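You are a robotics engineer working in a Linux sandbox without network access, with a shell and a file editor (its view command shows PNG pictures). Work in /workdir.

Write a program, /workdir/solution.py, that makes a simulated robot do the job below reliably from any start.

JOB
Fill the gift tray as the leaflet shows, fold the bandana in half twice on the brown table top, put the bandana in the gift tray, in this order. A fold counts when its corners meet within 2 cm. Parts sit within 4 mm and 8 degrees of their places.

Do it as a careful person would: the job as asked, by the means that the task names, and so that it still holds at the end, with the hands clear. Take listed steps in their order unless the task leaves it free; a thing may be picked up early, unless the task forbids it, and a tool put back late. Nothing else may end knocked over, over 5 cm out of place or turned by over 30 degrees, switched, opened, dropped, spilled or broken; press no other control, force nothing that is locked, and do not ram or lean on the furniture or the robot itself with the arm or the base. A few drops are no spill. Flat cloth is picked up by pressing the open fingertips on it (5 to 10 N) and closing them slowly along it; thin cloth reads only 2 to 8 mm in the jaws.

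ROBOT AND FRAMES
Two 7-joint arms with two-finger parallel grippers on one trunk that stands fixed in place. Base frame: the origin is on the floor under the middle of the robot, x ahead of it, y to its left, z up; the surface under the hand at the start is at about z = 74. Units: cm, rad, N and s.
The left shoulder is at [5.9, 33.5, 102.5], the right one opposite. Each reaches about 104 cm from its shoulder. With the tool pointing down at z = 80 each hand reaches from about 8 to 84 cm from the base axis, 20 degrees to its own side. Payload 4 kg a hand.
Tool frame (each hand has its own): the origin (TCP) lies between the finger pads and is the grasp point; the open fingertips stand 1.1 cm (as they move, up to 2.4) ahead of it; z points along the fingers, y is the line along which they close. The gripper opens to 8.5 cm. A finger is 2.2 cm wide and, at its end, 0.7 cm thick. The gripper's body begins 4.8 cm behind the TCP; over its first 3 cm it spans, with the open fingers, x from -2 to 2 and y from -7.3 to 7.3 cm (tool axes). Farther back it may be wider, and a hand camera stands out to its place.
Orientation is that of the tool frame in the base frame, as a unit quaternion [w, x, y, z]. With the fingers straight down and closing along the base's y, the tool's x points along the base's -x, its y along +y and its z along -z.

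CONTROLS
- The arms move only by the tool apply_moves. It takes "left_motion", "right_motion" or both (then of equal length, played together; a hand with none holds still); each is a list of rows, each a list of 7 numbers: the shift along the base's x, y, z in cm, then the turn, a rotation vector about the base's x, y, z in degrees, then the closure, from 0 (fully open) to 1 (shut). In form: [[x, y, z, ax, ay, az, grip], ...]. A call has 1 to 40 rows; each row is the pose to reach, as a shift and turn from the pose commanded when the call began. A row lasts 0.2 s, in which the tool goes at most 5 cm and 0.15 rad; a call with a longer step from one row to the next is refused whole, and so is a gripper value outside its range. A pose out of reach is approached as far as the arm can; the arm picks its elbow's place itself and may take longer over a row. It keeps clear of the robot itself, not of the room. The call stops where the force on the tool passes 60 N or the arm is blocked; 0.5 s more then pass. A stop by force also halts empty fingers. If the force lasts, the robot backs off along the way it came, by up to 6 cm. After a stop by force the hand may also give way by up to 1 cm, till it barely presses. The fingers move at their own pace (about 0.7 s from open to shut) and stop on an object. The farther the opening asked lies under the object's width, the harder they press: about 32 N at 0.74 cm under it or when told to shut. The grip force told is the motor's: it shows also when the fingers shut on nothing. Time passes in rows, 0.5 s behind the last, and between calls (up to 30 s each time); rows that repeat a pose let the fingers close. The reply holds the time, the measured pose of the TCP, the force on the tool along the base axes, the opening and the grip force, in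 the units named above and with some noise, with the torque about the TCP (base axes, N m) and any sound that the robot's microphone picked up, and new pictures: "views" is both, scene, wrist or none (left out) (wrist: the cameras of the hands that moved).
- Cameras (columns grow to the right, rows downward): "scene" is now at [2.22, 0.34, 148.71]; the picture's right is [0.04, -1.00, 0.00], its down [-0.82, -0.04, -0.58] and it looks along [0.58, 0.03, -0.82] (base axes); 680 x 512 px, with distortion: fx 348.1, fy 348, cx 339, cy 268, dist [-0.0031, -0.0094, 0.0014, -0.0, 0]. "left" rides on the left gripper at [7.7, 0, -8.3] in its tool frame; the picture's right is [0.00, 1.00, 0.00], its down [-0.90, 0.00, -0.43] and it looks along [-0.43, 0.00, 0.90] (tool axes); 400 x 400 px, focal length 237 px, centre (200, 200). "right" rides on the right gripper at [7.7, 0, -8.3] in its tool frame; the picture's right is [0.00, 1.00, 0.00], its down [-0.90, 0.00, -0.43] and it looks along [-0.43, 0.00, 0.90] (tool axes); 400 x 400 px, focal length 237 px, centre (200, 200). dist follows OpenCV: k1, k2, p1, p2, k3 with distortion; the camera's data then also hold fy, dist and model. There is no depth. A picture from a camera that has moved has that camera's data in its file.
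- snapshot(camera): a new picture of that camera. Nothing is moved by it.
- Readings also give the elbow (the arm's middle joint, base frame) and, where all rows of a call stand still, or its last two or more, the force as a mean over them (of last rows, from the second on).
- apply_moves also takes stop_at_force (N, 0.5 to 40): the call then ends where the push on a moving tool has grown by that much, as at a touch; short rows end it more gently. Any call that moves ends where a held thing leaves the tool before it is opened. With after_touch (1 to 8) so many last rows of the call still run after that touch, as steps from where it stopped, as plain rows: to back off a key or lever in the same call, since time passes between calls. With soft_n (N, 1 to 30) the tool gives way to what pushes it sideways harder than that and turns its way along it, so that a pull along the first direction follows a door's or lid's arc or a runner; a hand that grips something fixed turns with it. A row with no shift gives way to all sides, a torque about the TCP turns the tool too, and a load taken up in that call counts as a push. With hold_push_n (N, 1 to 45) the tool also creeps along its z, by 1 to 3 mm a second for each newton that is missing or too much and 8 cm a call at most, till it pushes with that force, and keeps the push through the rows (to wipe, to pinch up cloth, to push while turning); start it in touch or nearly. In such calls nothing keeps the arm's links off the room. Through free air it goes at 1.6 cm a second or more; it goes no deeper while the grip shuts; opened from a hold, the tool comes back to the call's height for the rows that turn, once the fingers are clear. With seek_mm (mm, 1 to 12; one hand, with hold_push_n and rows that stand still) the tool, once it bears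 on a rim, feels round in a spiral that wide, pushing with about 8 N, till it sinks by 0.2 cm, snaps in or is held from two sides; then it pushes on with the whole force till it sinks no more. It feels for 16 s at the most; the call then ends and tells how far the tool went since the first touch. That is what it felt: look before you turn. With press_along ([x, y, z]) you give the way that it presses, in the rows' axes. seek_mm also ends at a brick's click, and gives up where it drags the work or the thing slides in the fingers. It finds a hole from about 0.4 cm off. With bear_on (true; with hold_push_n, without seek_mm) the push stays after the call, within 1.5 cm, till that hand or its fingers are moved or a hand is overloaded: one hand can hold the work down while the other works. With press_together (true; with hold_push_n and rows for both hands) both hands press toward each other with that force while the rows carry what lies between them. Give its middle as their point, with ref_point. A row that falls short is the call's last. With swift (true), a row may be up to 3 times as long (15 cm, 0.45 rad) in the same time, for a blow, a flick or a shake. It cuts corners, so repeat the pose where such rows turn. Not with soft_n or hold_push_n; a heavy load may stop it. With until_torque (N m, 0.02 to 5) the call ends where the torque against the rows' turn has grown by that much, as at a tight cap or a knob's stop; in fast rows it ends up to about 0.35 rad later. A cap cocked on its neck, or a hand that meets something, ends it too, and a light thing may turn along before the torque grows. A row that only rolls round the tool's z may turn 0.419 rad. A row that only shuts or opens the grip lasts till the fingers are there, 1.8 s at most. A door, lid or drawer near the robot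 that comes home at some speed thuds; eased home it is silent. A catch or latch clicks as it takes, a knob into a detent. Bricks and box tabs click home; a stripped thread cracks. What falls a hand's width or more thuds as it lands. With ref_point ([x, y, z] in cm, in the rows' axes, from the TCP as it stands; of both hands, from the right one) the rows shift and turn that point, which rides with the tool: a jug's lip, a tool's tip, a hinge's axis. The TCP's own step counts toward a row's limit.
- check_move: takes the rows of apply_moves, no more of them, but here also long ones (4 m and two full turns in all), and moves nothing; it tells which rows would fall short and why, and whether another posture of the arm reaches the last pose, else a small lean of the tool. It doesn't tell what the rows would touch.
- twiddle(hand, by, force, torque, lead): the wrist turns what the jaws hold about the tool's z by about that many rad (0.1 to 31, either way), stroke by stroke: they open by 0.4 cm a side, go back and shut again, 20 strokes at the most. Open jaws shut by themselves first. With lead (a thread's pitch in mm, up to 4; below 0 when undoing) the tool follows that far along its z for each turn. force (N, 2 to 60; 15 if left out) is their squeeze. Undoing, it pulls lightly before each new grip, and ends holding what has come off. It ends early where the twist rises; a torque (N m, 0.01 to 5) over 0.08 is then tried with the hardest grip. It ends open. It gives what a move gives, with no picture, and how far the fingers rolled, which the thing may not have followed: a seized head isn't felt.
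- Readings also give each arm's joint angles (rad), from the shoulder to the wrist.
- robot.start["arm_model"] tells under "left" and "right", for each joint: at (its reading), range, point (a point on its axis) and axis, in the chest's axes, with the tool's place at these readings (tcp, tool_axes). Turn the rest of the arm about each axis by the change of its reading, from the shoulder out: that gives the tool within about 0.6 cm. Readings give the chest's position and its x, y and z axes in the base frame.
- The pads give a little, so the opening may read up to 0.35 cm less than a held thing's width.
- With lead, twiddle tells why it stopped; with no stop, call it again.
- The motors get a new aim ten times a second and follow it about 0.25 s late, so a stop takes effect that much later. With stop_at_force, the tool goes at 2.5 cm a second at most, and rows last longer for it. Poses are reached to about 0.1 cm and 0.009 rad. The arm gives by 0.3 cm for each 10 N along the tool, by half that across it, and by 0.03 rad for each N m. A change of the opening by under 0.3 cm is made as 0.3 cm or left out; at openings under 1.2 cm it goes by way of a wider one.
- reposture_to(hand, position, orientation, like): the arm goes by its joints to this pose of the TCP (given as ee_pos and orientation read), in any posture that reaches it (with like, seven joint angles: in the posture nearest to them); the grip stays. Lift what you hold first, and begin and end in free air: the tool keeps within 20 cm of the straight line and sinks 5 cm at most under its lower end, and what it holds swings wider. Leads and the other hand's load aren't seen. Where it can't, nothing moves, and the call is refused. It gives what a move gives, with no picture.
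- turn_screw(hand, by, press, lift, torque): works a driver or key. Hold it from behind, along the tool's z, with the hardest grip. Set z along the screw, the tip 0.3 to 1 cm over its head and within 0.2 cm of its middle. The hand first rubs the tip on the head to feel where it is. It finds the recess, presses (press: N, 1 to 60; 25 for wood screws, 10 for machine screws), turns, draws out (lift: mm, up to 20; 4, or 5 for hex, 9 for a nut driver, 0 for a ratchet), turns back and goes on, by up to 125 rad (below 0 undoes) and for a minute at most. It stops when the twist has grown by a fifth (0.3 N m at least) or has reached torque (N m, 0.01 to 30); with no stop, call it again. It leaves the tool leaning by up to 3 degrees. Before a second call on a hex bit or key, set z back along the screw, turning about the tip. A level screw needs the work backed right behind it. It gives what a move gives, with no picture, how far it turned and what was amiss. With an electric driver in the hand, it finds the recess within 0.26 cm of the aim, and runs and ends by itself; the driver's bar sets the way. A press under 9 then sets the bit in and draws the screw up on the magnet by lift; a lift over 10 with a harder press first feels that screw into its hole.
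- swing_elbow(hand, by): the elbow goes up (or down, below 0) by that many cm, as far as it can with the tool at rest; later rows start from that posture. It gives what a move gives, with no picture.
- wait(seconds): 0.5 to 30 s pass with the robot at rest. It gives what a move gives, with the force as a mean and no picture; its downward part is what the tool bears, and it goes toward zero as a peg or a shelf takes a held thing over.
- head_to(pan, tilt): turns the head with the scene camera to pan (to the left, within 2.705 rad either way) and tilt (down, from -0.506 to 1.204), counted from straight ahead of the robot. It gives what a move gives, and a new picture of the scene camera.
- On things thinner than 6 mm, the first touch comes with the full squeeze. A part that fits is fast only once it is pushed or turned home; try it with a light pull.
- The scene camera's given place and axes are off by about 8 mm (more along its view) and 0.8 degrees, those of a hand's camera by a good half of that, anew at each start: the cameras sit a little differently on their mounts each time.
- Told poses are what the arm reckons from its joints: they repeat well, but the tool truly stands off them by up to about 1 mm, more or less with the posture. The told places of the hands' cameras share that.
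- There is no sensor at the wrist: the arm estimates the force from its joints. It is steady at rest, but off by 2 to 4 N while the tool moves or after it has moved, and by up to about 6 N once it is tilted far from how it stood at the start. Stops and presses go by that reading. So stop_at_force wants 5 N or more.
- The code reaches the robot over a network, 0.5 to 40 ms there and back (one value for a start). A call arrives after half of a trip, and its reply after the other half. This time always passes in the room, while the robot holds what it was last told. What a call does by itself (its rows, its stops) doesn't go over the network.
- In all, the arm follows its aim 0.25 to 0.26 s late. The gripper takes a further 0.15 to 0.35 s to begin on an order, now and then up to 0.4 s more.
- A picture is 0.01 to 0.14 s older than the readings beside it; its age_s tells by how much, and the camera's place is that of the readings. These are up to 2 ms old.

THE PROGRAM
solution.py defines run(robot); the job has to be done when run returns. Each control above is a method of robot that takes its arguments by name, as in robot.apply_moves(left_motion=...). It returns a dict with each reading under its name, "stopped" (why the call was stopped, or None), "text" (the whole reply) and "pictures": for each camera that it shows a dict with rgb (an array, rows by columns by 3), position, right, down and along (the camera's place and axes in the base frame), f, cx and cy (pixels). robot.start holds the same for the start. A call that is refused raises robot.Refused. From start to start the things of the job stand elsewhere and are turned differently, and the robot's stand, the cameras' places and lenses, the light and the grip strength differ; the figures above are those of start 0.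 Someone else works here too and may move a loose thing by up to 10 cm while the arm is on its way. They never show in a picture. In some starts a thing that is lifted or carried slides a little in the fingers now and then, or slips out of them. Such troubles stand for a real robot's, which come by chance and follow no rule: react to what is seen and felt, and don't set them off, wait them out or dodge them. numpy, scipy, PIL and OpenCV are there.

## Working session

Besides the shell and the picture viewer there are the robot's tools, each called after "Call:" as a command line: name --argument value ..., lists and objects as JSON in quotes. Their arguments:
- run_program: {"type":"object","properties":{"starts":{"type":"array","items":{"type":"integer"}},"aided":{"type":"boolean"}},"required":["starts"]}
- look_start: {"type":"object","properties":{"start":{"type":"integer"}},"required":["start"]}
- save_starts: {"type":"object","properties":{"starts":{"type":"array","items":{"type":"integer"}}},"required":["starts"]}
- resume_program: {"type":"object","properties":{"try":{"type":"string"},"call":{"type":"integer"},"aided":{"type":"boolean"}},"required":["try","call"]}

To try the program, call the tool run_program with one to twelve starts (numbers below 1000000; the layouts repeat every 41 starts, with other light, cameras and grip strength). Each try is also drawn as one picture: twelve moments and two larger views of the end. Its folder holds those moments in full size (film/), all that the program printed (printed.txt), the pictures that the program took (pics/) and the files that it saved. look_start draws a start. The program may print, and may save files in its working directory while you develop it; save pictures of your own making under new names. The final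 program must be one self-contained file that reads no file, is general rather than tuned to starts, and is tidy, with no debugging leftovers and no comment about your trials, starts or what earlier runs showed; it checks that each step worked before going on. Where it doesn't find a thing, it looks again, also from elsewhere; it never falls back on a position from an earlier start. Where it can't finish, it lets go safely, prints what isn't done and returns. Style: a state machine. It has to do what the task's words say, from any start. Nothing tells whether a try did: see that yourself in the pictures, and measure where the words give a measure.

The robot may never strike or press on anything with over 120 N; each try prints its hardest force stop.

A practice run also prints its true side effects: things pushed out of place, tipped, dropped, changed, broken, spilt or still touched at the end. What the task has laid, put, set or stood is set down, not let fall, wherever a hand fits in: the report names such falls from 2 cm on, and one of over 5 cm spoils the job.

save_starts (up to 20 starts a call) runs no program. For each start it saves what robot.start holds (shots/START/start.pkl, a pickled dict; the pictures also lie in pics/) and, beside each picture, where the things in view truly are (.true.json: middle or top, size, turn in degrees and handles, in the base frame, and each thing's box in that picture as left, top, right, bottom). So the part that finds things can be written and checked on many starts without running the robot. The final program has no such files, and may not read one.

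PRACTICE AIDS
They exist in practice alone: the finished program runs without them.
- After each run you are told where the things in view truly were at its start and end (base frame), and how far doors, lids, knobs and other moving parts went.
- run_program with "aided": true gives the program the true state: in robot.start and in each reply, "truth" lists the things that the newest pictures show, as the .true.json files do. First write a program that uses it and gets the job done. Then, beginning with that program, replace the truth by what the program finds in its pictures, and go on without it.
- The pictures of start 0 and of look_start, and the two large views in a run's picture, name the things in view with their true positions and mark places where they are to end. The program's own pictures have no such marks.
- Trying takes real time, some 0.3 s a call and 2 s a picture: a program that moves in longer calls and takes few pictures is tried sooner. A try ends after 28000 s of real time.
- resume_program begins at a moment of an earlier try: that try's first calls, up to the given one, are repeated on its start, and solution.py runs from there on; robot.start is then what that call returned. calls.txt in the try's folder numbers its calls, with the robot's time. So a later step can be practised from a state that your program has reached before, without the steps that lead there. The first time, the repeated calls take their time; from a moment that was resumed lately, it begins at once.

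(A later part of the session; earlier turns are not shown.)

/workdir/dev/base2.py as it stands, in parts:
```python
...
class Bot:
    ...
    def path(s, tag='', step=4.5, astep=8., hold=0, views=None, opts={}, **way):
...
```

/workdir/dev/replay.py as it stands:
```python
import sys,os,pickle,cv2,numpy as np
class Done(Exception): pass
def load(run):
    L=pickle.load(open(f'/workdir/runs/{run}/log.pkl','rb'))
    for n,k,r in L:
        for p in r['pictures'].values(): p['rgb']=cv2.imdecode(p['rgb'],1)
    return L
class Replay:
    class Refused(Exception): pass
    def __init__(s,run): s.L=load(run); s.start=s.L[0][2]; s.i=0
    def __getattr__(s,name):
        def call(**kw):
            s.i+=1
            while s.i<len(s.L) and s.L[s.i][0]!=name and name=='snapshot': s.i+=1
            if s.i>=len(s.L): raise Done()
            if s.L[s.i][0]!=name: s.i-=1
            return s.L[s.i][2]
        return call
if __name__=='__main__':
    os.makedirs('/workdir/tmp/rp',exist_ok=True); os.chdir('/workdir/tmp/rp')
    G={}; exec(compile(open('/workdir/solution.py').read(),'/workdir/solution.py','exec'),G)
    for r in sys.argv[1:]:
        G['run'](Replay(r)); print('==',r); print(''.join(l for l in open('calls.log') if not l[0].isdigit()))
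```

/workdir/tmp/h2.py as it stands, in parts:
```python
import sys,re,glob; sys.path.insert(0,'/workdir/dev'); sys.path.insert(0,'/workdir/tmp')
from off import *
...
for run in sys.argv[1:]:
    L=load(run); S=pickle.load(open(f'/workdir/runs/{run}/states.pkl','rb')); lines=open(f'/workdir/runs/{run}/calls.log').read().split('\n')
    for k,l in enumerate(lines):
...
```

View /workdir/tmp/m.png

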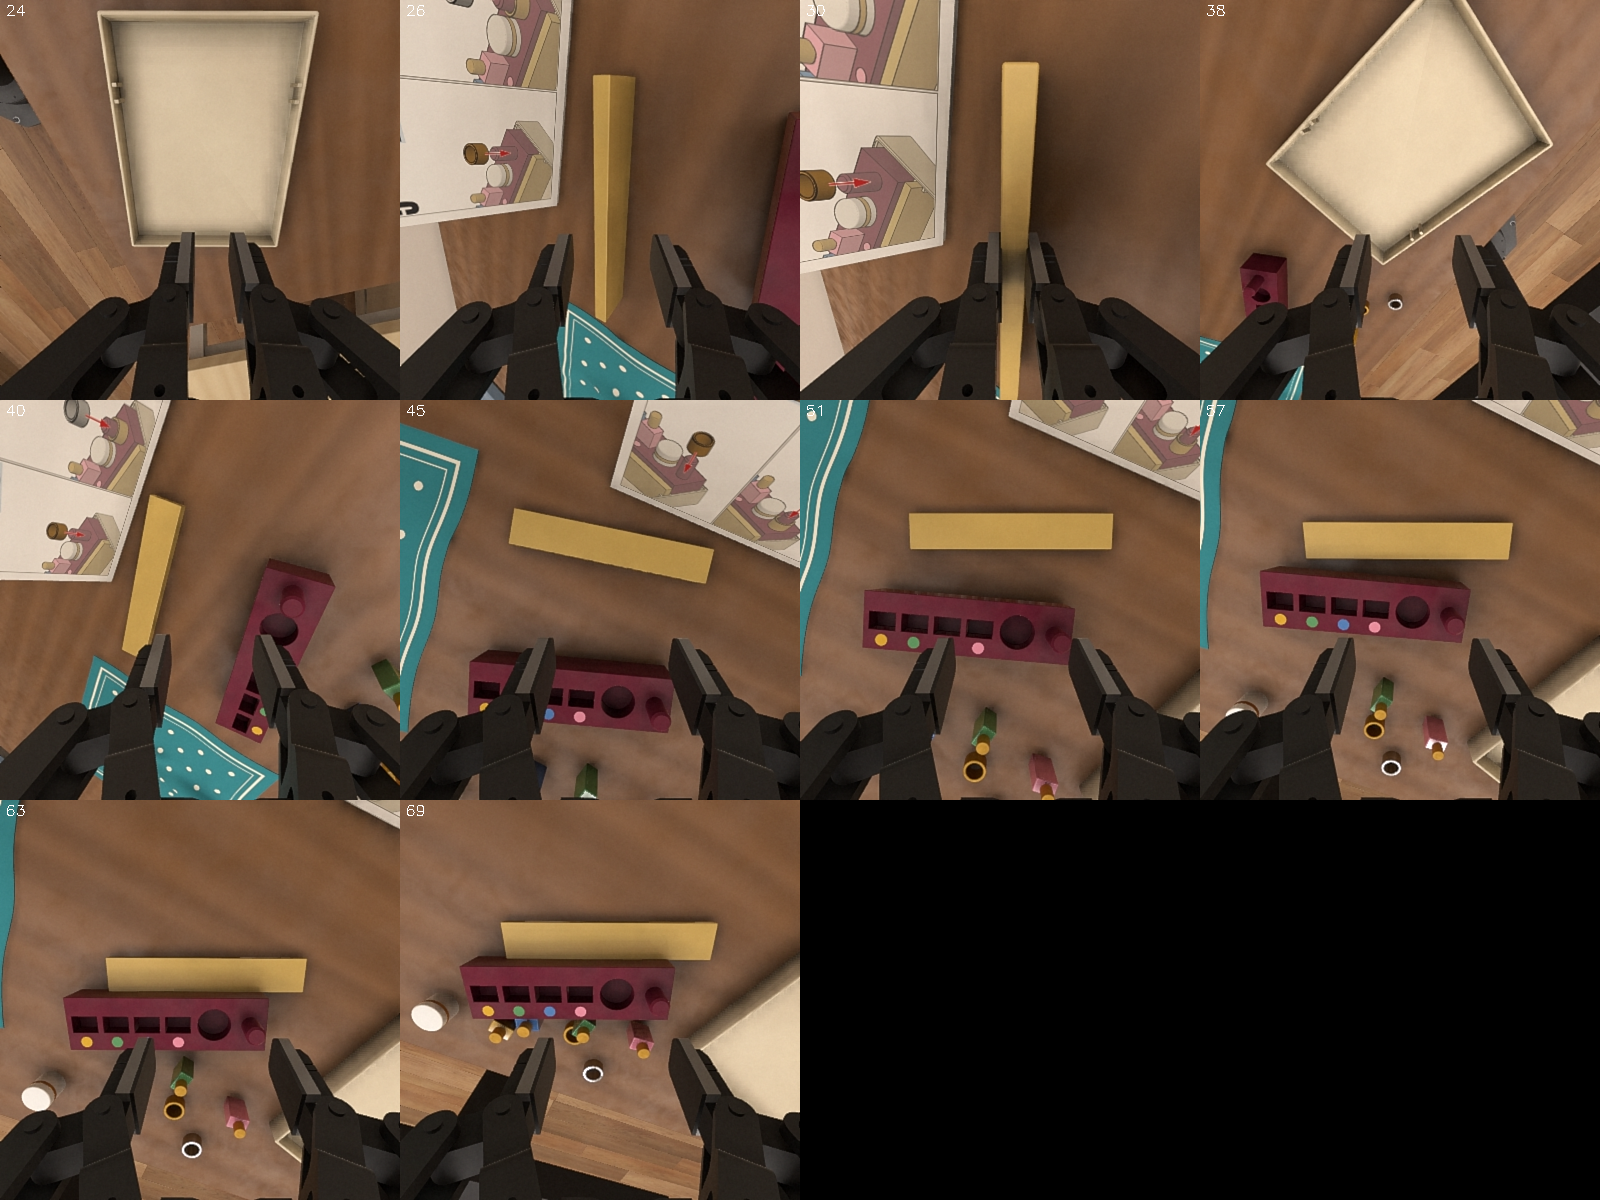

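```bash
cd /workdir; cat src/g_cloth.py
```

```text
# ---------------------------------------------------------------- handling the bandana

HELD = 5.                                           # how much of the folded bandana the fingers gather to draw it
FILLED = Solid(0, 10.3, (TRAY_SIZE[0], 7.8), 0, 8)  # the end of the tray that the parts take up


class Outline:
    """The bandana as one picture shows it lying at about the level z: its border, its four corners and its area."""

    def __init__(self, view, z):
        self.view, self.z = view, z
        borders = cv2.findContours(view.cloth().astype(np.uint8), cv2.RETR_EXTERNAL, cv2.CHAIN_APPROX_NONE)[0]
        pixels = max(borders, key=cv2.contourArea, default=np.zeros((1, 1, 2), int))[:, 0]
        self.border = view.ground(pixels, z)
        flat = self.border[:, :2].astype(np.float32)
        self.area, self.corners = cv2.contourArea(flat), at_level(cv2.boxPoints(cv2.minAreaRect(flat)), z)
        hidden = view.cover({})[pixels[:, 1], pixels[:, 0]] | ~view.inside(pixels, 2)
        self.whole = self.area > 60 and hidden.mean() < .02
        for band in (2, 1) if self.whole else ():
            self.corners = np.array([self.corner(*np.roll(self.corners, -k, 0)[[0, 1, 3]], band) for k in range(4)])
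        self.middle = self.corners.mean(0)

    def corner(self, point, one, other, band):
        """Where the two stretches of the border cross that run from about this point toward its two neighbours."""
        lines = []
        for end in (one, other):
            along, aside, _ = frame(*point, heading(end - point)).inv(self.border).T
            near = (along > 1) & (along < .45 * norm(end - point)) & (np.abs(aside) < band)
            if near.sum() < 8:
                return point
            dx, dy, x, y = cv2.fitLine(self.border[near, :2].astype(np.float32), cv2.DIST_L1, 0, .01, .01).ravel()
            lines.append((-dy, dx, dx * y - dy * x))
        return at_height(np.linalg.lstsq(np.array(lines)[:, :2], np.array(lines)[:, 2], rcond=None)[0], self.z)

    def halving(self, toward):
        """The frame of the middle line that runs across this heading, and the size along and across that heading."""
        sides = np.roll(self.corners, -1, 0) - self.corners
        a, b, c, d = np.roll(self.corners, -np.argmax(sides @ towards(toward)), 0)
        across = (c + d - a - b) / 2
        return frame(*self.middle[:2], TABLE, nearest_turn(heading(across) + 90, toward, 180)), vec(norm(b + c - a - d) / 2, norm(across))

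    def folds(self):
        """How often the bandana is folded in half, by the lengths of its sides; None if they fit no neat fold."""
        sides = np.sort(norm(np.roll(self.corners, -1, 0) - self.corners, axis=1))
        print('  sides', sides, self.area)  #D
        for count, halves, (under, over) in ((0, (2, 2, 2, 2), (5, 2)), (1, (1, 1, 2, 2), (2.2, 1.5)), (2, (1, 1, 1, 1), (2.2, 1.5))):
            excess = sides - np.multiply(halves, CLOTH_SIDE / 2)
            if -under < excess.min() and excess.max() < over:
                return count
        return None

    def dots(self):
        """The middles of the pattern's white dots."""
        view = self.view
        _, _, blobs, middles = cv2.connectedComponentsWithStats((view.cloth() & ~view.colour['teal']).astype(np.uint8))
        points = view.ground(middles, self.z)
        across, down = (norm(view.ground(middles + step, self.z) - points, axis=1) for step in np.eye(2))
        area = blobs[:, cv2.CC_STAT_AREA] * across * down
        return points[(area > .55) & (area < 2) & (blobs[:, cv2.CC_STAT_AREA] > .55 * blobs[:, 2:4].max(1) ** 2)]

    def middle_line(self, toward, span):
        """As halving, but through the cloth's own middle at two places span apart, which the dots tell whatever its wrinkles.

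        Also tells how much slack lies between these places."""
        line, size = self.halving(toward)
        dots = line.inv(self.dots())[:, :2]
        offsets, strays = dots - DOT_PITCH * np.round(dots / DOT_PITCH), []
        for place in (-span / 2, span / 2):
            weights = np.exp(-(norm(dots - (0, place), axis=1) / 8) ** 2) * (np.abs(offsets[:, 0]) < 1.1)
            if (weights > .25).sum() < 4:
                raise Trouble('the pattern of the bandana is not to be made out')
            strays.append(np.polyfit(dots[:, 1] - place, offsets, 1, w=weights)[1])
        (shift, _), (skew, slack) = np.mean(strays, 0), strays[0] - strays[1]
        print('  dots', len(dots), np.array(strays).ravel(), size)  #D
        return line @ frame(shift, 0, 0, np.degrees(skew / span)), size[1], slack

    def unmoved_in(self, view):
        """Whether a later picture shows the pattern in the same place."""
        points = self.middle + np.array(list(itertools.product(*[np.arange(-22, 22, .4)] * 2, [0])))
        points = points[view.sees(points, {}) & self.view.sees(points, {}) & (norm(points - view.eye.p, axis=1) < 26)]
        then, now = (v.sample(v.project(points)[None], v.colour['teal'].astype(np.float32))[0] for v in (self.view, view))
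        print('  unmoved', len(points), likeness(then, now))  #D
        return likeness(then, now) > .6


def likeness(a, b):
    return unit(a - a.mean()) @ unit(b - b.mean()) if len(a) else 0.


def symmetry(view, line):
    """How well the pattern's two halves agree about a line near a frame's y axis."""
    white = cv2.GaussianBlur(view.pattern().astype(np.float32), (0, 0), 3)
    grid, hidden = np.array(list(itertools.product(np.arange(3, 10, .25), np.arange(-14, 14, .25), [0]))), view.cover({}).astype(np.float32)

    def agreement(angle, shift):
        pixels = np.array([view.project((line @ frame(shift, 0, 0, angle))(grid * (side, 1, 1))) for side in (1, -1)])
        return likeness(*view.sample(pixels, white)[:, (view.inside(pixels) & (view.sample(pixels, hidden) < .1)).all(0)])

    best = 0, 0
    for scale in (1, .2):
        angles, shifts = best[0] + scale * np.linspace(-4, 4, 11), best[1] + scale * np.linspace(-1.2, 1.2, 13)
        best = max(itertools.product(angles, shifts), key=lambda guess: agreement(*guess))
    print('! sym %.1f %.2f %.2f' % (*best, agreement(*best)))  #D
    return agreement(*best)


class Crease:
    """A fold line in the fingers, and the way that it is to take.

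    hands tells for each hand its place along the line, its lean along it and the side that it faces. A waypoint is
    the x, y and z of the fingertips' middle, the heading in which the line leads, and how far the fingers tilt back."""

    def __init__(self, body, hands, opening, take, lift, lay):
        self.body, self.hands, self.opening = body, hands, opening
        self.take, self.lift, self.lay = vec(*take), np.array(lift, float), np.array(lay, float)

    def spread(self, by):
        """The same with the hands farther apart."""
        hands = {hand: (place + np.sign(place) * by / 2, lean, side) for hand, (place, lean, side) in self.hands.items()}
        return Crease(self.body, hands, self.opening, self.take, self.lift, self.lay)

    def tool(self, hand, waypoint, opening):
        place, lean, side = self.hands[hand]
        line = frame(*waypoint[:4]).shifted(1.1 * abs(np.sin(np.radians(lean))) * UP)
        axes = line.R @ turn((0, waypoint[4], 0)) @ turn((lean, 0, 0)) @ turn((0, 0, 90 * side)) @ FINGERS_DOWN
        return Frame(line((0, place, 0)) - axes[:, 2] * tip_reach(opening), axes)

    def ways(self, waypoints, opening=0., step=None):
        """Each hand's stances at the waypoints, or at every step between them."""
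        if step:
            counts = [int(max(norm((b - a)[:3]) / step, np.abs((b - a)[3:]).max() / 5)) + 2 for a, b in zip(waypoints, waypoints[1:])]
            waypoints = np.vstack([np.linspace(a, b, n)[1:] for a, b, n in zip(waypoints, waypoints[1:], counts)])
        ways = {}
        for hand in self.hands:
            yaw = self.body.arms[hand].stance(self.tool(hand, self.take, 0), 0).yaw - self.take[3]
            ways[hand] = [Stance.of(self.tool(hand, waypoint, opening), yaw + waypoint[3], opening) for waypoint in waypoints]
        return ways

    def strain(self):
        """How awkward the way is for the arms; without end where one can't reach or would come too near the trunk."""
        cost = 0
        for hand, waypoint in itertools.product(self.hands, [self.take, self.lift[-1], *self.lay]):
            arm, tool = self.body.arms[hand], self.tool(hand, waypoint, 0)
            span, twist = arm.span(tool), self.ways([waypoint])[hand][0].yaw - arm.bearing(tool.p) - 180
            if not ARM_SPAN[0] + 3 < span < ARM_SPAN[1] or norm(tool((0, 0, -WRIST_TO_TCP))[:2]) < 27 or abs(twist) > 170:
                return np.inf
            cost += (max(span - 64, 40 - span, 0) / 8) ** 2 + (twist / 170) ** 4 + (self.hands[hand][1] / 40) ** 2
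        return cost


def draping(end, length, tilts):
    """The waypoints by which a hanging length of cloth brushes the table, so that it trails, and is laid."""
    steps = (length + 6.3, length + 1.8, tilts[0]), (length - 1.7, length - 1.2, tilts[0]), (0, 1, tilts[1])
    return [(*(end[:2] - back * towards(end[2])[:2]), TABLE + height, end[2], tilt) for back, height, tilt in steps]


class Folder:
    """Folds the bandana by lifting its middle line and laying it down trailing, and carries it by its last crease."""

    def __init__(self, body, scene):
        self.body, self.scene = body, scene
        self.place, self.leading, self.folds = scene.cloth_middle, 180., 0   # leading: the heading of its last crease

    def outline(self):
        """Looks at the bandana from above, from place after place until one picture shows all of it."""
        for further, spin in ((0, 0), (5, 0), (10, 30), (16, -90), (24, 90)):
            yaw = nearest_turn(self.leading - self.body.arms['right'].bearing(self.place), 180, 180 if self.folds == 1 else 90)
            view = self.scene.look(at_height(self.place, TABLE), (44, 24, 24)[self.folds] + further, yaw + spin)
            outline = Outline(view, self.scene.floor(self.place[None]).item() + (.12, .4, .6)[self.folds])
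            print('  outline', outline.whole, round(outline.area), outline.corners[:, :2].ravel())  #D
            if outline.area > 60:
                self.place = outline.middle
            if outline.whole:
                return outline
        raise Trouble('the bandana is not to be seen whole')

    def free_ends(self, ideal, headings, run, width):
        """Places and headings (x, y, heading) to which the cloth can be laid over bare table, the best first."""
        scene, ends = self.scene, []
        swept = np.array([(x, y, 1) for x in np.linspace(-run, 2.5, 7) for y in np.linspace(-width / 2, width / 2, 7)])
        for x, y, toward in itertools.product(range(36, 76, 2), range(-24, 33, 4), headings):
            points = frame(x, y, TABLE, toward)(swept)
            if scene.on_table(points[[0, 6, -7, -1]]) and scene.clearance(points) > 2.9:
                ends.append(vec(x, y, toward))
        return sorted(ends, key=ideal)

    def clears(self, crease, length, width):
        """Whether the hands, and the cloth while it hangs from them, keep off the things all along the way."""
        fingers = np.vstack(hand_points(2))
        way = np.vstack([np.linspace(a, b, 4) for a, b in zip([crease.lift[-1], *crease.lay], crease.lay)])
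        hanging = np.array([(x, y, z) for x in (-2, 2) for y in np.linspace(-width / 2, width / 2, 7) for z in (-length - 1, -length / 2)])
        return (all(self.scene.clearance(crease.tool(hand, waypoint, 0)(fingers)) > .6 for hand in crease.hands for waypoint in way)
                and all(self.scene.clearance(frame(*waypoint[:4])(hanging)) > .5 for waypoint in way[:4]))

    def approach(self, crease):
        """The ways by which the hands, one after the other, come beside their places, and then together over them."""
        ways = {hand: [self.body.stance(hand)] for hand in crease.hands}
        over = crease.ways([crease.take + (0, 0, 5, 0, 0)], crease.opening)
        for hand in sorted(crease.hands, reverse=True):
            aside = over[hand][0].but(by=(-2, 8 if hand == 'left' else -8, 3))
            for stance in self.scene.way(ways[hand][0], aside):
                for other, way in ways.items():
                    way.append(stance if other == hand else way[-1])
        return {hand: way[1:] + over[hand] for hand, way in ways.items()}

    def easiest(self, creases, length=0., width=0.):
        """Of the creases, each with a cost, the best that the arms can carry through; None if there is none."""
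        ranked = sorted(((cost + crease.strain(), crease) for cost, crease in creases), key=lambda entry: entry[0])
        for cost, crease in ranked[:150]:
            if cost < np.inf and self.clears(crease, length, width):
                onward = crease.ways(np.vstack([crease.take, crease.lift, crease.lay]))
                ways = {hand: way + onward[hand] for hand, way in self.approach(crease).items()}
                if ('left' in ways or self.body.can_go('right', ways['right'])) and self.body.can_go_together(ways):
                    print('! crease', round(cost, 1), *[np.array(v) for v in crease.hands.values()], crease.take[[0, 1, 3]], crease.lay[-1][[0, 1, 3]])  #D
                    return crease
        return None

    def carry(self, crease, waypoints, step, opening=0., rest=0):
        stopped = self.body.go(crease.ways(waypoints, opening, step), rest=rest)
        if stopped:
            raise Trouble(f'the hands were stopped at the bandana: {stopped}')

    def hover(self, crease, outline):
        """Brings the open hands over the line. False if the bandana has been moved meanwhile."""
        stopped = self.body.go(self.approach(crease))
        if stopped:
            raise Trouble(f'the hands did not get to the bandana: {stopped}')
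        return outline.unmoved_in(self.body.view('right'))

    def knead(self, crease, pushes, waypoints, openings):
        """Presses the fingertips on the cloth and takes them slowly through the openings, the left hand a little ahead."""
        rows = {}
        for hand, push in pushes.items():
            way = [crease.ways([waypoint], opening)[hand][0] for waypoint, opening in zip(waypoints, openings)]
            pressing = [self.body.arms[hand].braced(stance, push) for stance in way]
            later = 2 * (hand == 'right')
            rows[hand] = ([pressing[0].but(by=.03 * push * UP)] + pressing[:1] * (2 + later) + pressing + pressing[-1:] * (3 - later)
                          + [way[-1].but(by=.3 * UP)] * 2)
        self.body.send(rows, {})

    def pinch(self, crease, pushes, closing=None):
        """Gathers the cloth between the fingers, which shut along the waypoints closing if there are any."""
        closing = closing or [crease.take] * 9
        self.carry(crease, [crease.take + (0, 0, 5, 0, 0), closing[0] + (0, 0, .8, 0, 0)], 2, crease.opening)
        moved()  #D
        self.knead(crease, pushes, closing, np.linspace(crease.opening, 0, len(closing)))
        moved(crease)  #D

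    def even(self, crease):
        """Whether each hand's picture shows that it has gathered as much cloth from one side as from the other."""
        line = frame(*crease.take[:4])
        return min(symmetry(self.body.view(hand), line @ frame(0, place, .2)) for hand, (place, _, _) in crease.hands.items()) > .8

    def holds(self, crease, least, most=9.):
        return all(least < self.body.width(hand) < most for hand in crease.hands)

    def let_go(self, crease, waypoint, opening, onward=0.):
        """Opens the fingers, and draws them off the crease the way that they lean."""
        tilt = np.radians(waypoint[4])
        lifted = waypoint + (0, 0, opening / 2 * abs(np.sin(tilt)), 0, 0)
        off = lifted + np.r_[(4 * np.sin(tilt) + onward) * towards(waypoint[3])[:2], 4 * np.cos(tilt), 0, 0]
        self.body.go(crease.ways([lifted], opening))
        self.body.go(crease.ways([off, off + (0, 0, 8, 0, -waypoint[4])], opening), step=2.5)

    def lift_and_lay(self, crease, least):
        """Lifts what the fingers have pinched and lays it down. False if it wasn't held, and has been left as it was."""
        low = crease.take + (crease.lift[0] - crease.take) * 3.5 / (crease.lift[0] - crease.take)[2]
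        self.carry(crease, [crease.take, low], 1.5, rest=1)
        print('  low', [self.body.width(hand) for hand in crease.hands])  #D
        if not self.holds(crease, least):
            self.carry(crease, [low, crease.take + (0, 0, .7, 0, 0)], 1.5)
            return False
        self.carry(crease, [low, *crease.lift, crease.lay[0]], 2, rest=3)
        probe('hang', crease.lay[0][3])  #D
        self.carry(crease, crease.lay, 1.5)
        probe('laid', crease.lay[-1][3])  #D
        return True

    def finish(self, crease, held, least, slack=0.):
        """Lays the fold if it is well held, or else strokes the pinch out again; then takes the left hand away."""
        if held and self.lift_and_lay(crease.spread(slack), least):
            self.let_go(crease.spread(slack), crease.lay[-1], 2.4)
            self.leading, self.folds = crease.lay[-1][3], self.folds + 1
            self.place = at_height(crease.lay[-1], TABLE) - 6 * towards(self.leading)
        else:
            print('! undo', [self.body.width(hand) for hand in crease.hands])  #D
            self.knead(crease, dict.fromkeys(crease.hands, 8), [crease.take] * 6, np.linspace(0, crease.opening + .8, 6))
            self.let_go(crease, crease.take + (0, 0, 1, 0, 0), crease.opening + .8)
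        self.scene.park('left')

    def press(self, point, push=0., shift=np.zeros(3), spin=0.):
        """Presses the shut fingers on the bandana at a point, and slides and turns them. False if the hand can't do that."""
        arm, now, hand = self.body.arms['right'], self.body.stance('right'), np.vstack(hand_points(0))
        yaws = sorted((arm.bearing(point) + yaw for yaw in (180, 135, 225, 90, 270)), key=lambda yaw: abs(yaw - now.yaw))
        for lean, yaw in itertools.product((0, 15, 30, 45), yaws):
            down = Stance.by_tips(point, yaw, lean * level(point + shift / 2 - arm.shoulder), 0)
            down = down.but(by=(point[2] - down.tool(hand)[:, 2].min()) * UP)
            end = Stance(down.p + shift, yaw + spin, down.lean, 0)
            over, way = down.but(by=6 * UP), [down, arm.braced(down, push), arm.braced(end, push), end, end.but(by=6 * UP)]
            if (all(self.scene.clearance(stance.tool(hand)) > .3 and arm.span(stance.tool) < ARM_SPAN[1] for stance in (down, end))
                    and self.body.can_go('right', self.scene.way(now, over) + way)):
                self.scene.travel('right', over, CRUISE - 4)
                self.body.move('right', *way, step=1)
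                return True
        return False

    def draw_smooth(self, outline):
        """Draws the open bandana by its right side toward the middle of the table: it trails, and its wrinkles even out."""
        line, (_, width) = outline.halving(180)
        tow, facing, draws = width / 2 - 2.5, heading(line.R[:, 1]), []
        start = line((0, tow, .1))
        square = np.array(list(itertools.product(*[np.linspace(-width / 2, width / 2, 7)] * 2, [1])))
        for course, length in itertools.product(range(-130, -59, 5), range(7, 35, 3)):
            trailing = course + 2 * np.degrees(np.arctan(np.tan(np.radians(facing - course) / 2) * np.exp(-length / tow)))
            shift = length * towards(course)
            end = frame(*(start + shift - tow * towards(trailing)), trailing)
            overhang = max(self.scene.table[0, 0] - end(square)[:, 0].min(), 0)
            if self.scene.clearance(end(square)) > 2.9:
                cost = ((end.p[0] - 53) / 14) ** 2 + ((end.p[1] - 6) / 8) ** 2 + ((trailing + 90) / 12) ** 2 + overhang ** 2
                draws.append((cost, shift, trailing - facing, end.p))
        for _, shift, spin, self.place in sorted(draws, key=lambda draw: draw[0]):
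            if self.press(start, 4, shift, spin):
                print('! draw', line.p[:2], round(facing), self.place[:2], round(facing + spin), self.body.stance('right').lean)  #D
                return
        raise Trouble('the bandana cannot be drawn smooth')

    def first_fold(self, outline, attempt):
        """Both hands take the middle line near its ends, and lay the bandana toward the robot."""
        line, width, slack = outline.middle_line(180, 8 * DOT_PITCH)
        place, opening = CLOTH_SIDE / 2 - 2 - slack / 2, (3.2, 5.7)[attempt % 2]
        take, length, creases = vec(*line((0, 0, .1)), heading(line.R[:, 0]) % 360, 0), (CLOTH_SIDE - opening) / 2, []

        def ideal(end):
            return (norm(end[:2] - (49, 4)) / 8) ** 2

        ends = self.free_ends(ideal, [180], 24, 35)[:16]
        for end, tilts, left, right in itertools.product(ends, ((15, 30), (30, 30), (15, 20)), (0, 15), (0, -15, -30)):
            hands = {'left': (-place, left, 1), 'right': (place, right, -1)}
            lay = draping(end, length, tilts)
            crease = Crease(self.body, hands, opening, take, [(*take[:2], lay[0][2], take[3], tilts[0])], lay)
            creases.append((ideal(end) + (30 - tilts[1]) / 5, crease))
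        crease = self.easiest(creases, length, width)
        if crease is None:
            self.draw_smooth(outline)
        if crease is None or not self.hover(crease, outline):
            return self.scene.park('left')
        self.pinch(crease, {'left': 8, 'right': 8})
        self.finish(crease, self.holds(crease, .12) and (attempt > 2 or self.even(crease)), .12, slack)

    def second_fold(self, outline, attempt):
        """The hands stand one behind the other on the middle line and take both layers."""
        line, width, _ = outline.middle_line(self.leading + 90, 9)
        opening = (6, 5.6, 6.4)[attempt % 3]
        take, length, creases = vec(*line((0, 0, .2)), heading(line.R[:, 0]) % 360, 0), (CLOTH_SIDE - opening) / 2 + 1, []

        def ideal(end):
            return (norm(end[:2] - 12 * towards(end[2])[:2] - (53, 17)) / 8) ** 2

        ends = self.free_ends(ideal, [take[3]], 24, 20)[:20]
        for end, tilt, (left, right) in itertools.product(ends, (15, 30), ((0, 25), (10, 35), (20, 45))):
            hands = {'left': (width / 2 - 3.6, left, -1), 'right': (3.4 - width / 2, right, 1)}
            lay = draping(end, length, (tilt, 30))
            creases.append((ideal(end), Crease(self.body, hands, opening, take, [(*take[:2], lay[0][2], take[3], 0)], lay)))
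        crease = self.easiest(creases, length, width)
        if crease is None:
            raise Trouble('there is no room for the second fold')
        if not self.hover(crease, outline):
            return self.scene.park('left')
        self.pinch(crease, {'left': 25, 'right': 15})
        self.finish(crease, self.holds(crease, .26, .7), .26)

    def lanes(self, outline, tray):
        """The ways to draw the folded bandana over the table to a wall of the tray at this pose.

        Each is a cost, the frame of the bed, and the places and headings (x, y, heading) of the hand."""
        scene, (line, (size, width)), lanes = self.scene, outline.halving(self.leading), []
        start, trail = line @ frame(size / 2 - HELD), size - HELD
        cloth = np.array(list(itertools.product(np.linspace(-trail, 2.5, 4), np.linspace(-width / 2, width / 2, 5), [1])))
        t = np.linspace(0, 1, 31)[:, None]
        for entry, run_up in itertools.product((0, 90, 180), (5, 12, 20)):
            bed = tray @ frame(0, BED_Y, TRAY_WALL, entry)
            a, b, c, d = start.p, start((8, 0, 0)), bed((-14 - run_up, 0, 0)), bed((-14, 0, 0))
            tail, lane = start((-.7 * trail, 0, 0)), []
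            for point in (1 - t) ** 3 * a + 3 * t * (1 - t) * ((1 - t) * b + t * c) + t ** 3 * d:
                lane.append((*point[:2], nearest_turn(heading(point - tail), self.leading)))
                tail = point - .7 * trail * level(point - tail)
            askew, bend = angle_between(towards(lane[-1][2]), bed.R[:, 0]), np.ptp(np.array(lane)[:, 2])
            if askew > 22 or bend > 65:
                continue
            swept = np.vstack([frame(x, y, TABLE, toward)(cloth) for x, y, toward in lane[::3]])
            beyond = scene.table[0, 0] - swept[:, 0].min()
            if (beyond < 3.5 and FILLED.distance(tray.inv(swept)).min() > 1.5 and scene.clearance(swept, scene.tray, *scene.riders(scene.tray)) > 2
                    and norm(np.vstack([swept, bed.p]) - self.body.arms['right'].shoulder, axis=1).max() < 92):
                lanes.append(((askew / 12) ** 2 + (bend / 45) ** 2 + max(beyond, 0) / 2, bed, lane[3::3]))
        return lanes

    def stow(self, outline):
        """One finger pins the folded bandana while the other gathers its crease. It is drawn into the tray with its end
        trailing all the way: hanging free, its layers would part."""
        tray, opening, creases = self.scene.placed[self.scene.tray], HELD + 1.2, []
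        line, (size, _) = outline.halving(self.leading)
        closing = [vec(*line((size / 2 - HELD + w / 2, 0, .3)), heading(line.R[:, 0]), 0) for w in np.linspace(opening, 0, 9)]
        closing = [vec(*waypoint[:3], nearest_turn(waypoint[3], self.leading), 0) for waypoint in closing]
        for (cost, bed, lane), tilt, lean, side in itertools.product(self.lanes(outline, tray), (20, 0), (0, 15, -15, 30, -30), (1, -1)):
            toward, end = nearest_turn(heading(bed.R[:, 0]), lane[-1][2]), size / 2 - HELD + 1.2
            lift = [(x, y, TABLE + np.interp(norm((x, y) - bed.p[:2]), (14, 21), (7.4, 4.6)), course, tilt) for x, y, course in lane]
            lay = [(*bed((x, 0, z)), toward, t) for x, z, t in ((-11, 7, tilt), (-8, 7, tilt), (end - 4, 4, 8), (end, 1, 8))]
            creases.append((cost + (20 - tilt) / 10, Crease(self.body, {'right': (0, lean, side)}, opening, closing[-1], lift, lay)))
        crease = self.easiest(creases)
        if crease is None:
            raise Trouble('there is no way into the tray')
        if not self.hover(crease, outline):
            return False
        self.pinch(crease, {'right': 20}, closing)
        laid = self.holds(crease, .33) and self.lift_and_lay(crease, .26)
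        self.let_go(crease, crease.lay[-1] if laid else crease.take + (0, 0, .7, 0, 0), 2.6, 2)
        if laid:
            self.place, self.leading = tray((0, BED_Y, 0)), crease.lay[-1][3]
        return laid

    def overhang(self, outline):
        """How far the bandana reaches beyond its bed in the tray; below zero if it lies within."""
        bed = self.scene.placed[self.scene.tray] @ frame(0, BED_Y)
        return (np.abs(bed.inv(outline.border)[:, :2]) - (TRAY_SIZE[0] / 2 - TRAY_WALL, TRAY_SIZE[1] / 2 - TRAY_WALL + BED_Y)).max()

    def smooth(self, outline):
        """Pats the crease down that was gripped, and slides the bandana to the middle of its bed."""
        line, (size, width) = outline.halving(self.leading)
        shift = at_height(self.scene.placed[self.scene.tray]((0, BED_Y, 0)) - outline.middle, 0)
        top = TRAY_WALL + .55
        self.press(line((size / 2 - 2, 0, top)))
        self.press(line((size / 2 - 2.5, 2.5 - width / 2, top)))
        if norm(shift) > 1:
            self.press(line((0, 0, top)) + 4 * unit(shift), shift=shift)

    def put_down(self):
        """Lowers whatever the hands hold of the bandana, and lets go."""
        holding = [hand for hand in HANDS if self.body.asked[hand] == 0 and self.body.width(hand) > .12]
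        if holding:
            self.body.go({hand: [self.body.stance(hand).but(z=TABLE + 3.5)] for hand in holding}, step=.5, stop_at_force=8)
            self.place = self.body.tool(holding[0]).p
        self.body.go({hand: [self.body.stance(hand).but(opening=2.4)] for hand in HANDS})
```

```bash
cd /workdir; sed -n '/STATE fold_again/,/STATE turn_tray/p' runs/121_start213/calls.log | cut -c1-220; sed -n '/STATE fold_again/,/STATE turn_tray/p' runs/121_start207/calls.log | grep '^!'
```

```text
STATE fold_again None 0
  dots 18 [-0.07  0.31 -0.23  0.47] [33.27 16.71]
209 check t0.0 r653  
  check every row is in reach
! crease 4.7 [ 4.76  0.   -1.  ] [-4.96 25.    1.  ] [ 60.95   4.1  270.48] [ 52.     8.   270.48]
210 apply t353.0 r657  l[20] [ 26.02  68.02 100.03] F[0.2, -0.8, -0.8] w2.43 g0.0 q[0.9 1.2 0.3] r[20] [54.02 -2.94 90.18] F[1.0, -0.5, 1.2] w5.6 g0.1 q[-0.5  1.   1.5] 
211 apply t358.5 r662  l[25] [65.65  4.04 81.12] F[0.0, 0.2, 0.5] w6.11 g0.0 q[ 0.3  1.2 -0.3] r[25] [55.26  4.03 81.32] F[-1.1, -1.0, 1.9] w6.02 g0.1 q[-0.5  0.8  1.6] 
212 snaps t0.0 r663 camera=right 
  unmoved 2740 0.9092551575172254
213 apply t359.8 r665  l[3] [65.72  4.21 76.82] F[1.7, 0.2, -0.2] w6.11 g0.2 q[ 0.3  1.2 -0.3] r[3] [55.2   4.05 77.24] F[0.3, -0.3, 1.8] w6.02 g0.0 q[-0.4  0.7  1.4] 
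214 snaps t0.0 r665 camera=right 
215 apply t374.7 r718  l[17] [65.7   4.16 76.96] F[0.9, -0.1, 0.4] w0.38 g31.9 q[ 0.3  1.2 -0.3] r[17] [54.95  4.03 77.15] F[-0.5, -1.2, 1.3] w0.32 g32.1 q[-0.4  0.7  1.4] 
216 snaps t0.0 r719 camera=right 
! pinch at -16.8 16.6 16.8 -16.7 in 2.9 2.5 2.6 3.0 tilt 0.27 w 0.38 0.32
217 apply t376.1 r724  l[4] [65.73  4.19 80.11] F[0.4, -0.1, 0.8] w0.38 g31.7 q[ 0.3  1.2 -0.3] r[4] [54.95  4.03 80.39] F[0.1, -0.9, 1.3] w0.32 g32.3 q[-0.5  0.7  1.5] 
  low [0.38, 0.32]
218 apply t381.4 r744  l[24] [56.59 27.55 92.45] F[0.1, -1.0, 0.0] w0.35 g31.9 q[ 0.3  1.3 -0.5] r[24] [45.8  27.71 92.71] F[0.4, -0.7, -0.1] w0.32 g31.4 q[-0.5  0.6  1.2] 
219 snaps t0.0 r746 camera=scene 
! hang 2.9 al 0.3 -0.2 -0.8 0.8 sd 1.3 -0.9 -1.4 0.9 z 0.1 -0.3 -0.1 0.5 top 92.7 0.35 0.32
220 apply t385.8 r767  l[18] [56.79  6.77 77.09] F[-1.5, -0.3, 1.0] w0.38 g31.7 q[ 0.2  1.4 -0.7] r[18] [46.05  6.84 77.38] F[-0.4, 1.3, 2.2] w0.32 g31.8 q[-0.6  0.6 -0. ] 
221 snaps t0.0 r768 camera=right 
! laid 2.6 al 0.3 0.1 -0.8 0.4 sd 1.1 -0.8 -1.1 0.7 top 77.3 0.38 0.32
222 apply t387.1 r774  l[1] [56.79  6.88 77.76] F[0.3, -0.7, 0.8] w2.4 g0.0 q[ 0.2  1.4 -0.7] r[1] [46.06  6.88 77.91] F[0.1, 0.5, -0.1] w2.43 g0.1 q[-0.6  0.5 -0. ] 
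223 apply t390.9 r780  l[7] [56.77  6.   89.48] F[0.0, 0.3, -0.2] w2.4 g0.0 q[ 0.   1.2 -0.5] r[7] [45.99  5.88 89.66] F[-0.6, -0.3, 1.5] w2.43 g0.1 q[ 1.1 -0.7 -0.3] 
224 apply t391.8 r781  l[2] [56.71  6.04 93.99] F[1.4, -2.1, 0.5] w2.4 g0.1 q[ 0.   1.3 -0.5] 
225 repos t394.8 r784 hand=lef[-0.41  0.34  0.87  1.72 -0.27  1.21  0.31] 
STATE check_bandana None 0
226 apply t395.6 r784  r[1] [45.97  5.79 94.02] F[0.3, 1.1, 0.5] w2.43 g0.1 q[ 1.2 -0.8 -0.4] 
227 repos t406.8 r794 hand=rig[-0.39  0.34  0.89  1.72 -0.28  1.22  0.32] 
228 apply t411.8 r800  r[21] [51.98 14.08 98.02] F[-0.9, -0.1, 2.3] w2.43 g0.1 q[-0.1  1.7  0.8] 
229 snaps t0.0 r800 camera=right 
  outline True 290 [42.43 20.93 44.8   4.09 61.11  4.41 60.9  21.78]
  sides [16.31 17.   17.37 18.48] 290.3022064280185
230 snaps t0.0 r801 camera=right 
! seenNone 2.6 al 0.3 0.1 -0.7 0.2 sd 1.2 -0.7 -1.2 0.8 top 76.6
the bandana does not lie neatly
! untidy [16.31 17.   17.37 18.48]
STATE turn_tray None 0
! crease 4.7 [ 4.78  0.   -1.  ] [-4.98 25.    1.  ] [ 60.68   4.19 270.85] [ 52.     8.   270.85]
! pinch at -16.6 16.8 16.9 -16.7 in 2.7 2.7 2.9 2.9 tilt -0.29 w 0.36 0.36
! hang 1.2 al 0.2 -0.0 -0.5 0.4 sd 0.2 0.2 -0.1 -0.3 z -0.1 -0.2 -0.2 0.6 top 92.8 0.36 0.36
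! laid 0.9 al 0.3 0.1 -0.5 0.2 sd 0.1 0.2 -0.1 -0.2 top 77.4 0.36 0.36
! seen2 0.9 al 0.3 0.1 -0.5 0.2 sd 0.1 0.2 -0.1 -0.2 top 76.0
```

```bash
cd /workdir; python3 - <<'E'
import sys; sys.path.insert(0,'/workdir/dev')
from replay import *
rows=[]
for run in ('121_start213','121_start207'):
    L=load(run); lines=open(f'/workdir/runs/{run}/calls.log').read().split('\n'); k=[i for i,l in enumerate(lines) if l.startswith('STATE fold_again')][0]
    idx=[int(l.split()[0]) for l in lines[k-8:k+40] if ' snaps ' in l][-8:]; print(idx); ims=[]
    for i in idx:
        p=list(L[i][2]['pictures'].values())[0]['rgb'][:,:,::-1]
        if p.shape[1]>400: p=cv2.resize(p[100:300,150:350],(400,400),interpolation=cv2.INTER_CUBIC)
        p=p.copy(); cv2.putText(p,str(i),(5,15),0,.5,(255,255,255),1); ims.append(p)
    rows+= [np.hstack(ims[:4]),np.hstack(ims[4:8])]
cv2.imwrite('/workdir/tmp/m.png',np.vstack(rows))
E
grep -hE "^! (pinch at|hang|seen2|seenNone)|^STATE (fold_again|turn_tray)" runs/1[12]*/calls.log | awk '/STATE fold_again/{f=1} /STATE turn_tray/{f=0} f' | grep -v STATE | cut -c1-110 | paste - - - | cut -c12-260
```

```text
[212, 214, 216, 219, 221, 229, 230, 232]
[221, 223, 225, 228, 230, 238, 239, 241]
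-16.7 16.7 16.9 -16.7 in 2.6 2.7 2.9 2.8 tilt -0.10 w 0.37 0.37	! hang 1.7 al 0.4 -0.0 -1.0 0.6 sd 0.3 0.1 -0.1 -0.3 z -0.1 -0.2 -0.2 0.4 top 92.9 0.37 0.37	! seen2 0.9 al 0.3 -0.1 -0.5 0.2 sd 0.1 0.1 -0.2 -0.1 top 76.0
-16.6 16.8 17.0 -16.6 in 2.2 2.7 2.9 2.5 tilt -0.22 w 0.68 0.32	! hang 3.3 al -0.0 -0.4 -1.3 1.7 sd -0.0 0.5 0.1 -0.5 z 0.4 -0.9 -0.4 0.8 top 92.6 0.4 0.32	! seen2 1.2 al 0.1 0.6 -0.4 -0.2 sd -0.1 0.4 -0.1 -0.2 top 76.4
-16.7 16.7 16.8 -16.7 in 2.6 2.8 2.8 2.7 tilt -0.24 w 0.4 0.32	! hang 1.7 al 0.5 -0.2 -1.0 0.6 sd 0.3 -0.1 -0.2 -0.1 top 92.6 0.4 0.32	! seen2 0.8 al 0.3 -0.0 -0.4 0.2 sd 0.1 0.0 -0.1 -0.1 top 75.9
-16.6 16.8 16.9 -16.6 in 2.7 2.7 2.8 2.9 tilt -0.12 w 0.36 0.36	! hang 1.4 al 0.2 0.1 -0.7 0.5 sd 0.2 0.0 -0.1 -0.2 z -0.1 -0.2 -0.2 0.5 top 92.7 0.36 0.36	! seen2 0.9 al 0.3 0.0 -0.5 0.2 sd 0.1 0.1 -0.1 -0.2 top 76.1
-16.8 16.6 16.8 -16.8 in 2.7 2.7 2.9 3.0 tilt 0.18 w 0.36 0.36	! hang 0.9 al 0.2 -0.0 -0.4 0.2 sd 0.3 0.2 -0.2 -0.2 z -0.0 -0.2 -0.1 0.5 top 92.7 0.36 0.32	! seen2 0.7 al 0.2 0.0 -0.4 0.1 sd 0.1 0.2 -0.1 -0.3 top 75.8
-16.6 16.8 17.0 -16.6 in 2.9 2.9 3.1 3.1 tilt 0.01 w 0.35 0.32	! pinch at -16.4 17.0 17.0 -16.2 in 2.5 2.8 2.7 2.7 tilt -0.00 w 0.35 0.32	! pinch at -16.7 16.9 16.9 -16.4 in 3.2 3.0 3.0 3.4 tilt 0.00 w 0.4 0.32
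-16.3 16.9 17.1 -16.0 in 3.2 3.0 3.1 3.3 tilt 0.15 w 0.4 0.32	! pinch at -16.5 16.6 16.8 -16.2 in 2.7 2.6 2.7 2.8 tilt -0.08 w 0.35 0.67	! hang 2.9 al 0.6 0.0 -1.7 1.0 sd 0.1 0.1 -0.0 -0.3 z 0.1 -0.3 -0.4 0.6 top 93.0 0.35 0.64
 al 0.3 0.1 -0.4 0.1 sd -0.0 0.2 -0.0 -0.1 top 76.0	! pinch at -16.7 16.8 17.0 -16.6 in 2.7 2.8 2.9 3.0 tilt 0.08 w 0.42 0.3	! pinch at -16.6 16.8 16.9 -16.3 in 3.1 2.7 2.8 3.3 tilt 0.01 w 0.34 0.34
-16.5 16.8 16.8 -16.1 in 2.8 2.8 2.9 3.1 tilt -0.31 w 0.34 0.3	! pinch at -16.5 16.9 16.9 -15.9 in 2.9 2.9 3.0 2.9 tilt -0.01 w 0.42 0.3	! pinch at -16.6 16.8 16.8 -16.0 in 2.7 2.7 2.7 2.7 tilt -0.14 w 0.42 0.3
al 0.5 -0.5 -0.9 0.8 sd 0.1 0.2 -0.2 -0.2 z -0.0 -0.2 -0.1 0.4 top 93.2 0.34 0.3	! seen2 1.1 al 0.4 0.2 -0.7 0.1 sd 0.1 0.2 -0.2 -0.1 top 75.9	! pinch at -16.5 16.8 17.0 -16.5 in 2.5 2.9 3.0 2.6 tilt -0.02 w 0.41 0.35
al 0.0 -0.2 -0.8 0.9 sd 0.3 0.2 -0.2 -0.3 z -0.1 -0.3 -0.1 0.6 top 92.7 0.35 0.35	! seen2 0.9 al 0.3 0.0 -0.5 0.2 sd 0.1 0.2 -0.2 -0.2 top 76.1	! pinch at -16.7 16.6 16.9 -16.7 in 2.5 2.6 2.9 2.6 tilt -0.15 w 0.36 0.28
al 0.6 -0.4 -1.1 0.9 sd 0.3 0.0 -0.3 -0.1 z 0.0 -0.3 -0.2 0.4 top 92.8 0.36 0.28	! seen2 1.2 al 0.4 0.0 -0.7 0.3 sd 0.2 0.2 -0.3 -0.2 top 76.2	! pinch at -16.6 16.7 17.0 -16.5 in 2.7 2.6 2.8 2.9 tilt 0.06 w 0.36 0.36
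al 0.3 0.1 -0.9 0.5 sd 0.2 0.0 -0.2 -0.1 z 0.0 -0.2 -0.3 0.4 top 92.8 0.36 0.33	! seen2 0.8 al 0.3 -0.1 -0.4 0.2 sd 0.2 0.1 -0.2 -0.2 top 76.0	! pinch at -16.7 16.7 16.9 -16.7 in 2.6 2.8 2.9 2.8 tilt -0.18 w 0.36 0.36
al 0.7 -0.4 -1.2 0.9 sd 0.1 0.1 -0.1 -0.2 top 93.0 0.36 0.32	! seen2 1.0 al 0.3 0.0 -0.6 0.2 sd 0.2 0.2 -0.3 -0.1 top 76.1	! pinch at -16.7 16.7 16.8 -16.7 in 2.7 2.6 2.7 2.8 tilt -0.02 w 0.4 0.36
al 0.5 -0.3 -1.0 0.7 sd 0.2 0.2 -0.2 -0.2 top 93.0 0.4 0.36	! seen2 1.2 al 0.3 0.3 -0.8 0.2 sd 0.1 0.3 -0.2 -0.2 top 76.2	! pinch at -16.6 16.8 16.9 -16.7 in 2.7 2.7 2.9 2.9 tilt -0.29 w 0.36 0.36
al 0.2 -0.0 -0.5 0.4 sd 0.2 0.2 -0.1 -0.3 z -0.1 -0.2 -0.2 0.6 top 92.8 0.36 0.36	! seen2 0.9 al 0.3 0.1 -0.5 0.2 sd 0.1 0.2 -0.1 -0.2 top 76.0	! pinch at -16.8 16.6 16.8 -16.7 in 2.9 2.5 2.6 3.0 tilt 0.27 w 0.38 0.32
al 0.3 -0.2 -0.8 0.8 sd 1.3 -0.9 -1.4 0.9 z 0.1 -0.3 -0.1 0.5 top 92.7 0.35 0.32	! seenNone 2.6 al 0.3 0.1 -0.7 0.2 sd 1.2 -0.7 -1.2 0.8 top 76.6	! pinch at -16.6 16.8 16.9 -16.6 in 2.5 2.8 3.0 2.5 tilt -0.02 w 0.36 0.33
al 0.2 0.0 -0.9 0.7 sd 0.3 0.1 -0.2 -0.3 z 0.0 -0.2 -0.2 0.4 top 92.7 0.36 0.27	! seen2 0.9 al 0.2 0.0 -0.5 0.2 sd 0.1 0.2 -0.1 -0.3 top 76.2	! pinch at -16.5 16.8 16.9 -16.6 in 2.6 2.7 2.8 2.7 tilt 0.04 w 0.35 0.41
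al 0.1 -0.1 -0.6 0.6 sd 0.0 0.2 -0.1 -0.2 top 92.9 0.35 0.41	! seen2 0.8 al 0.2 0.1 -0.5 0.1 sd -0.1 0.3 -0.1 -0.2 top 75.9	
```

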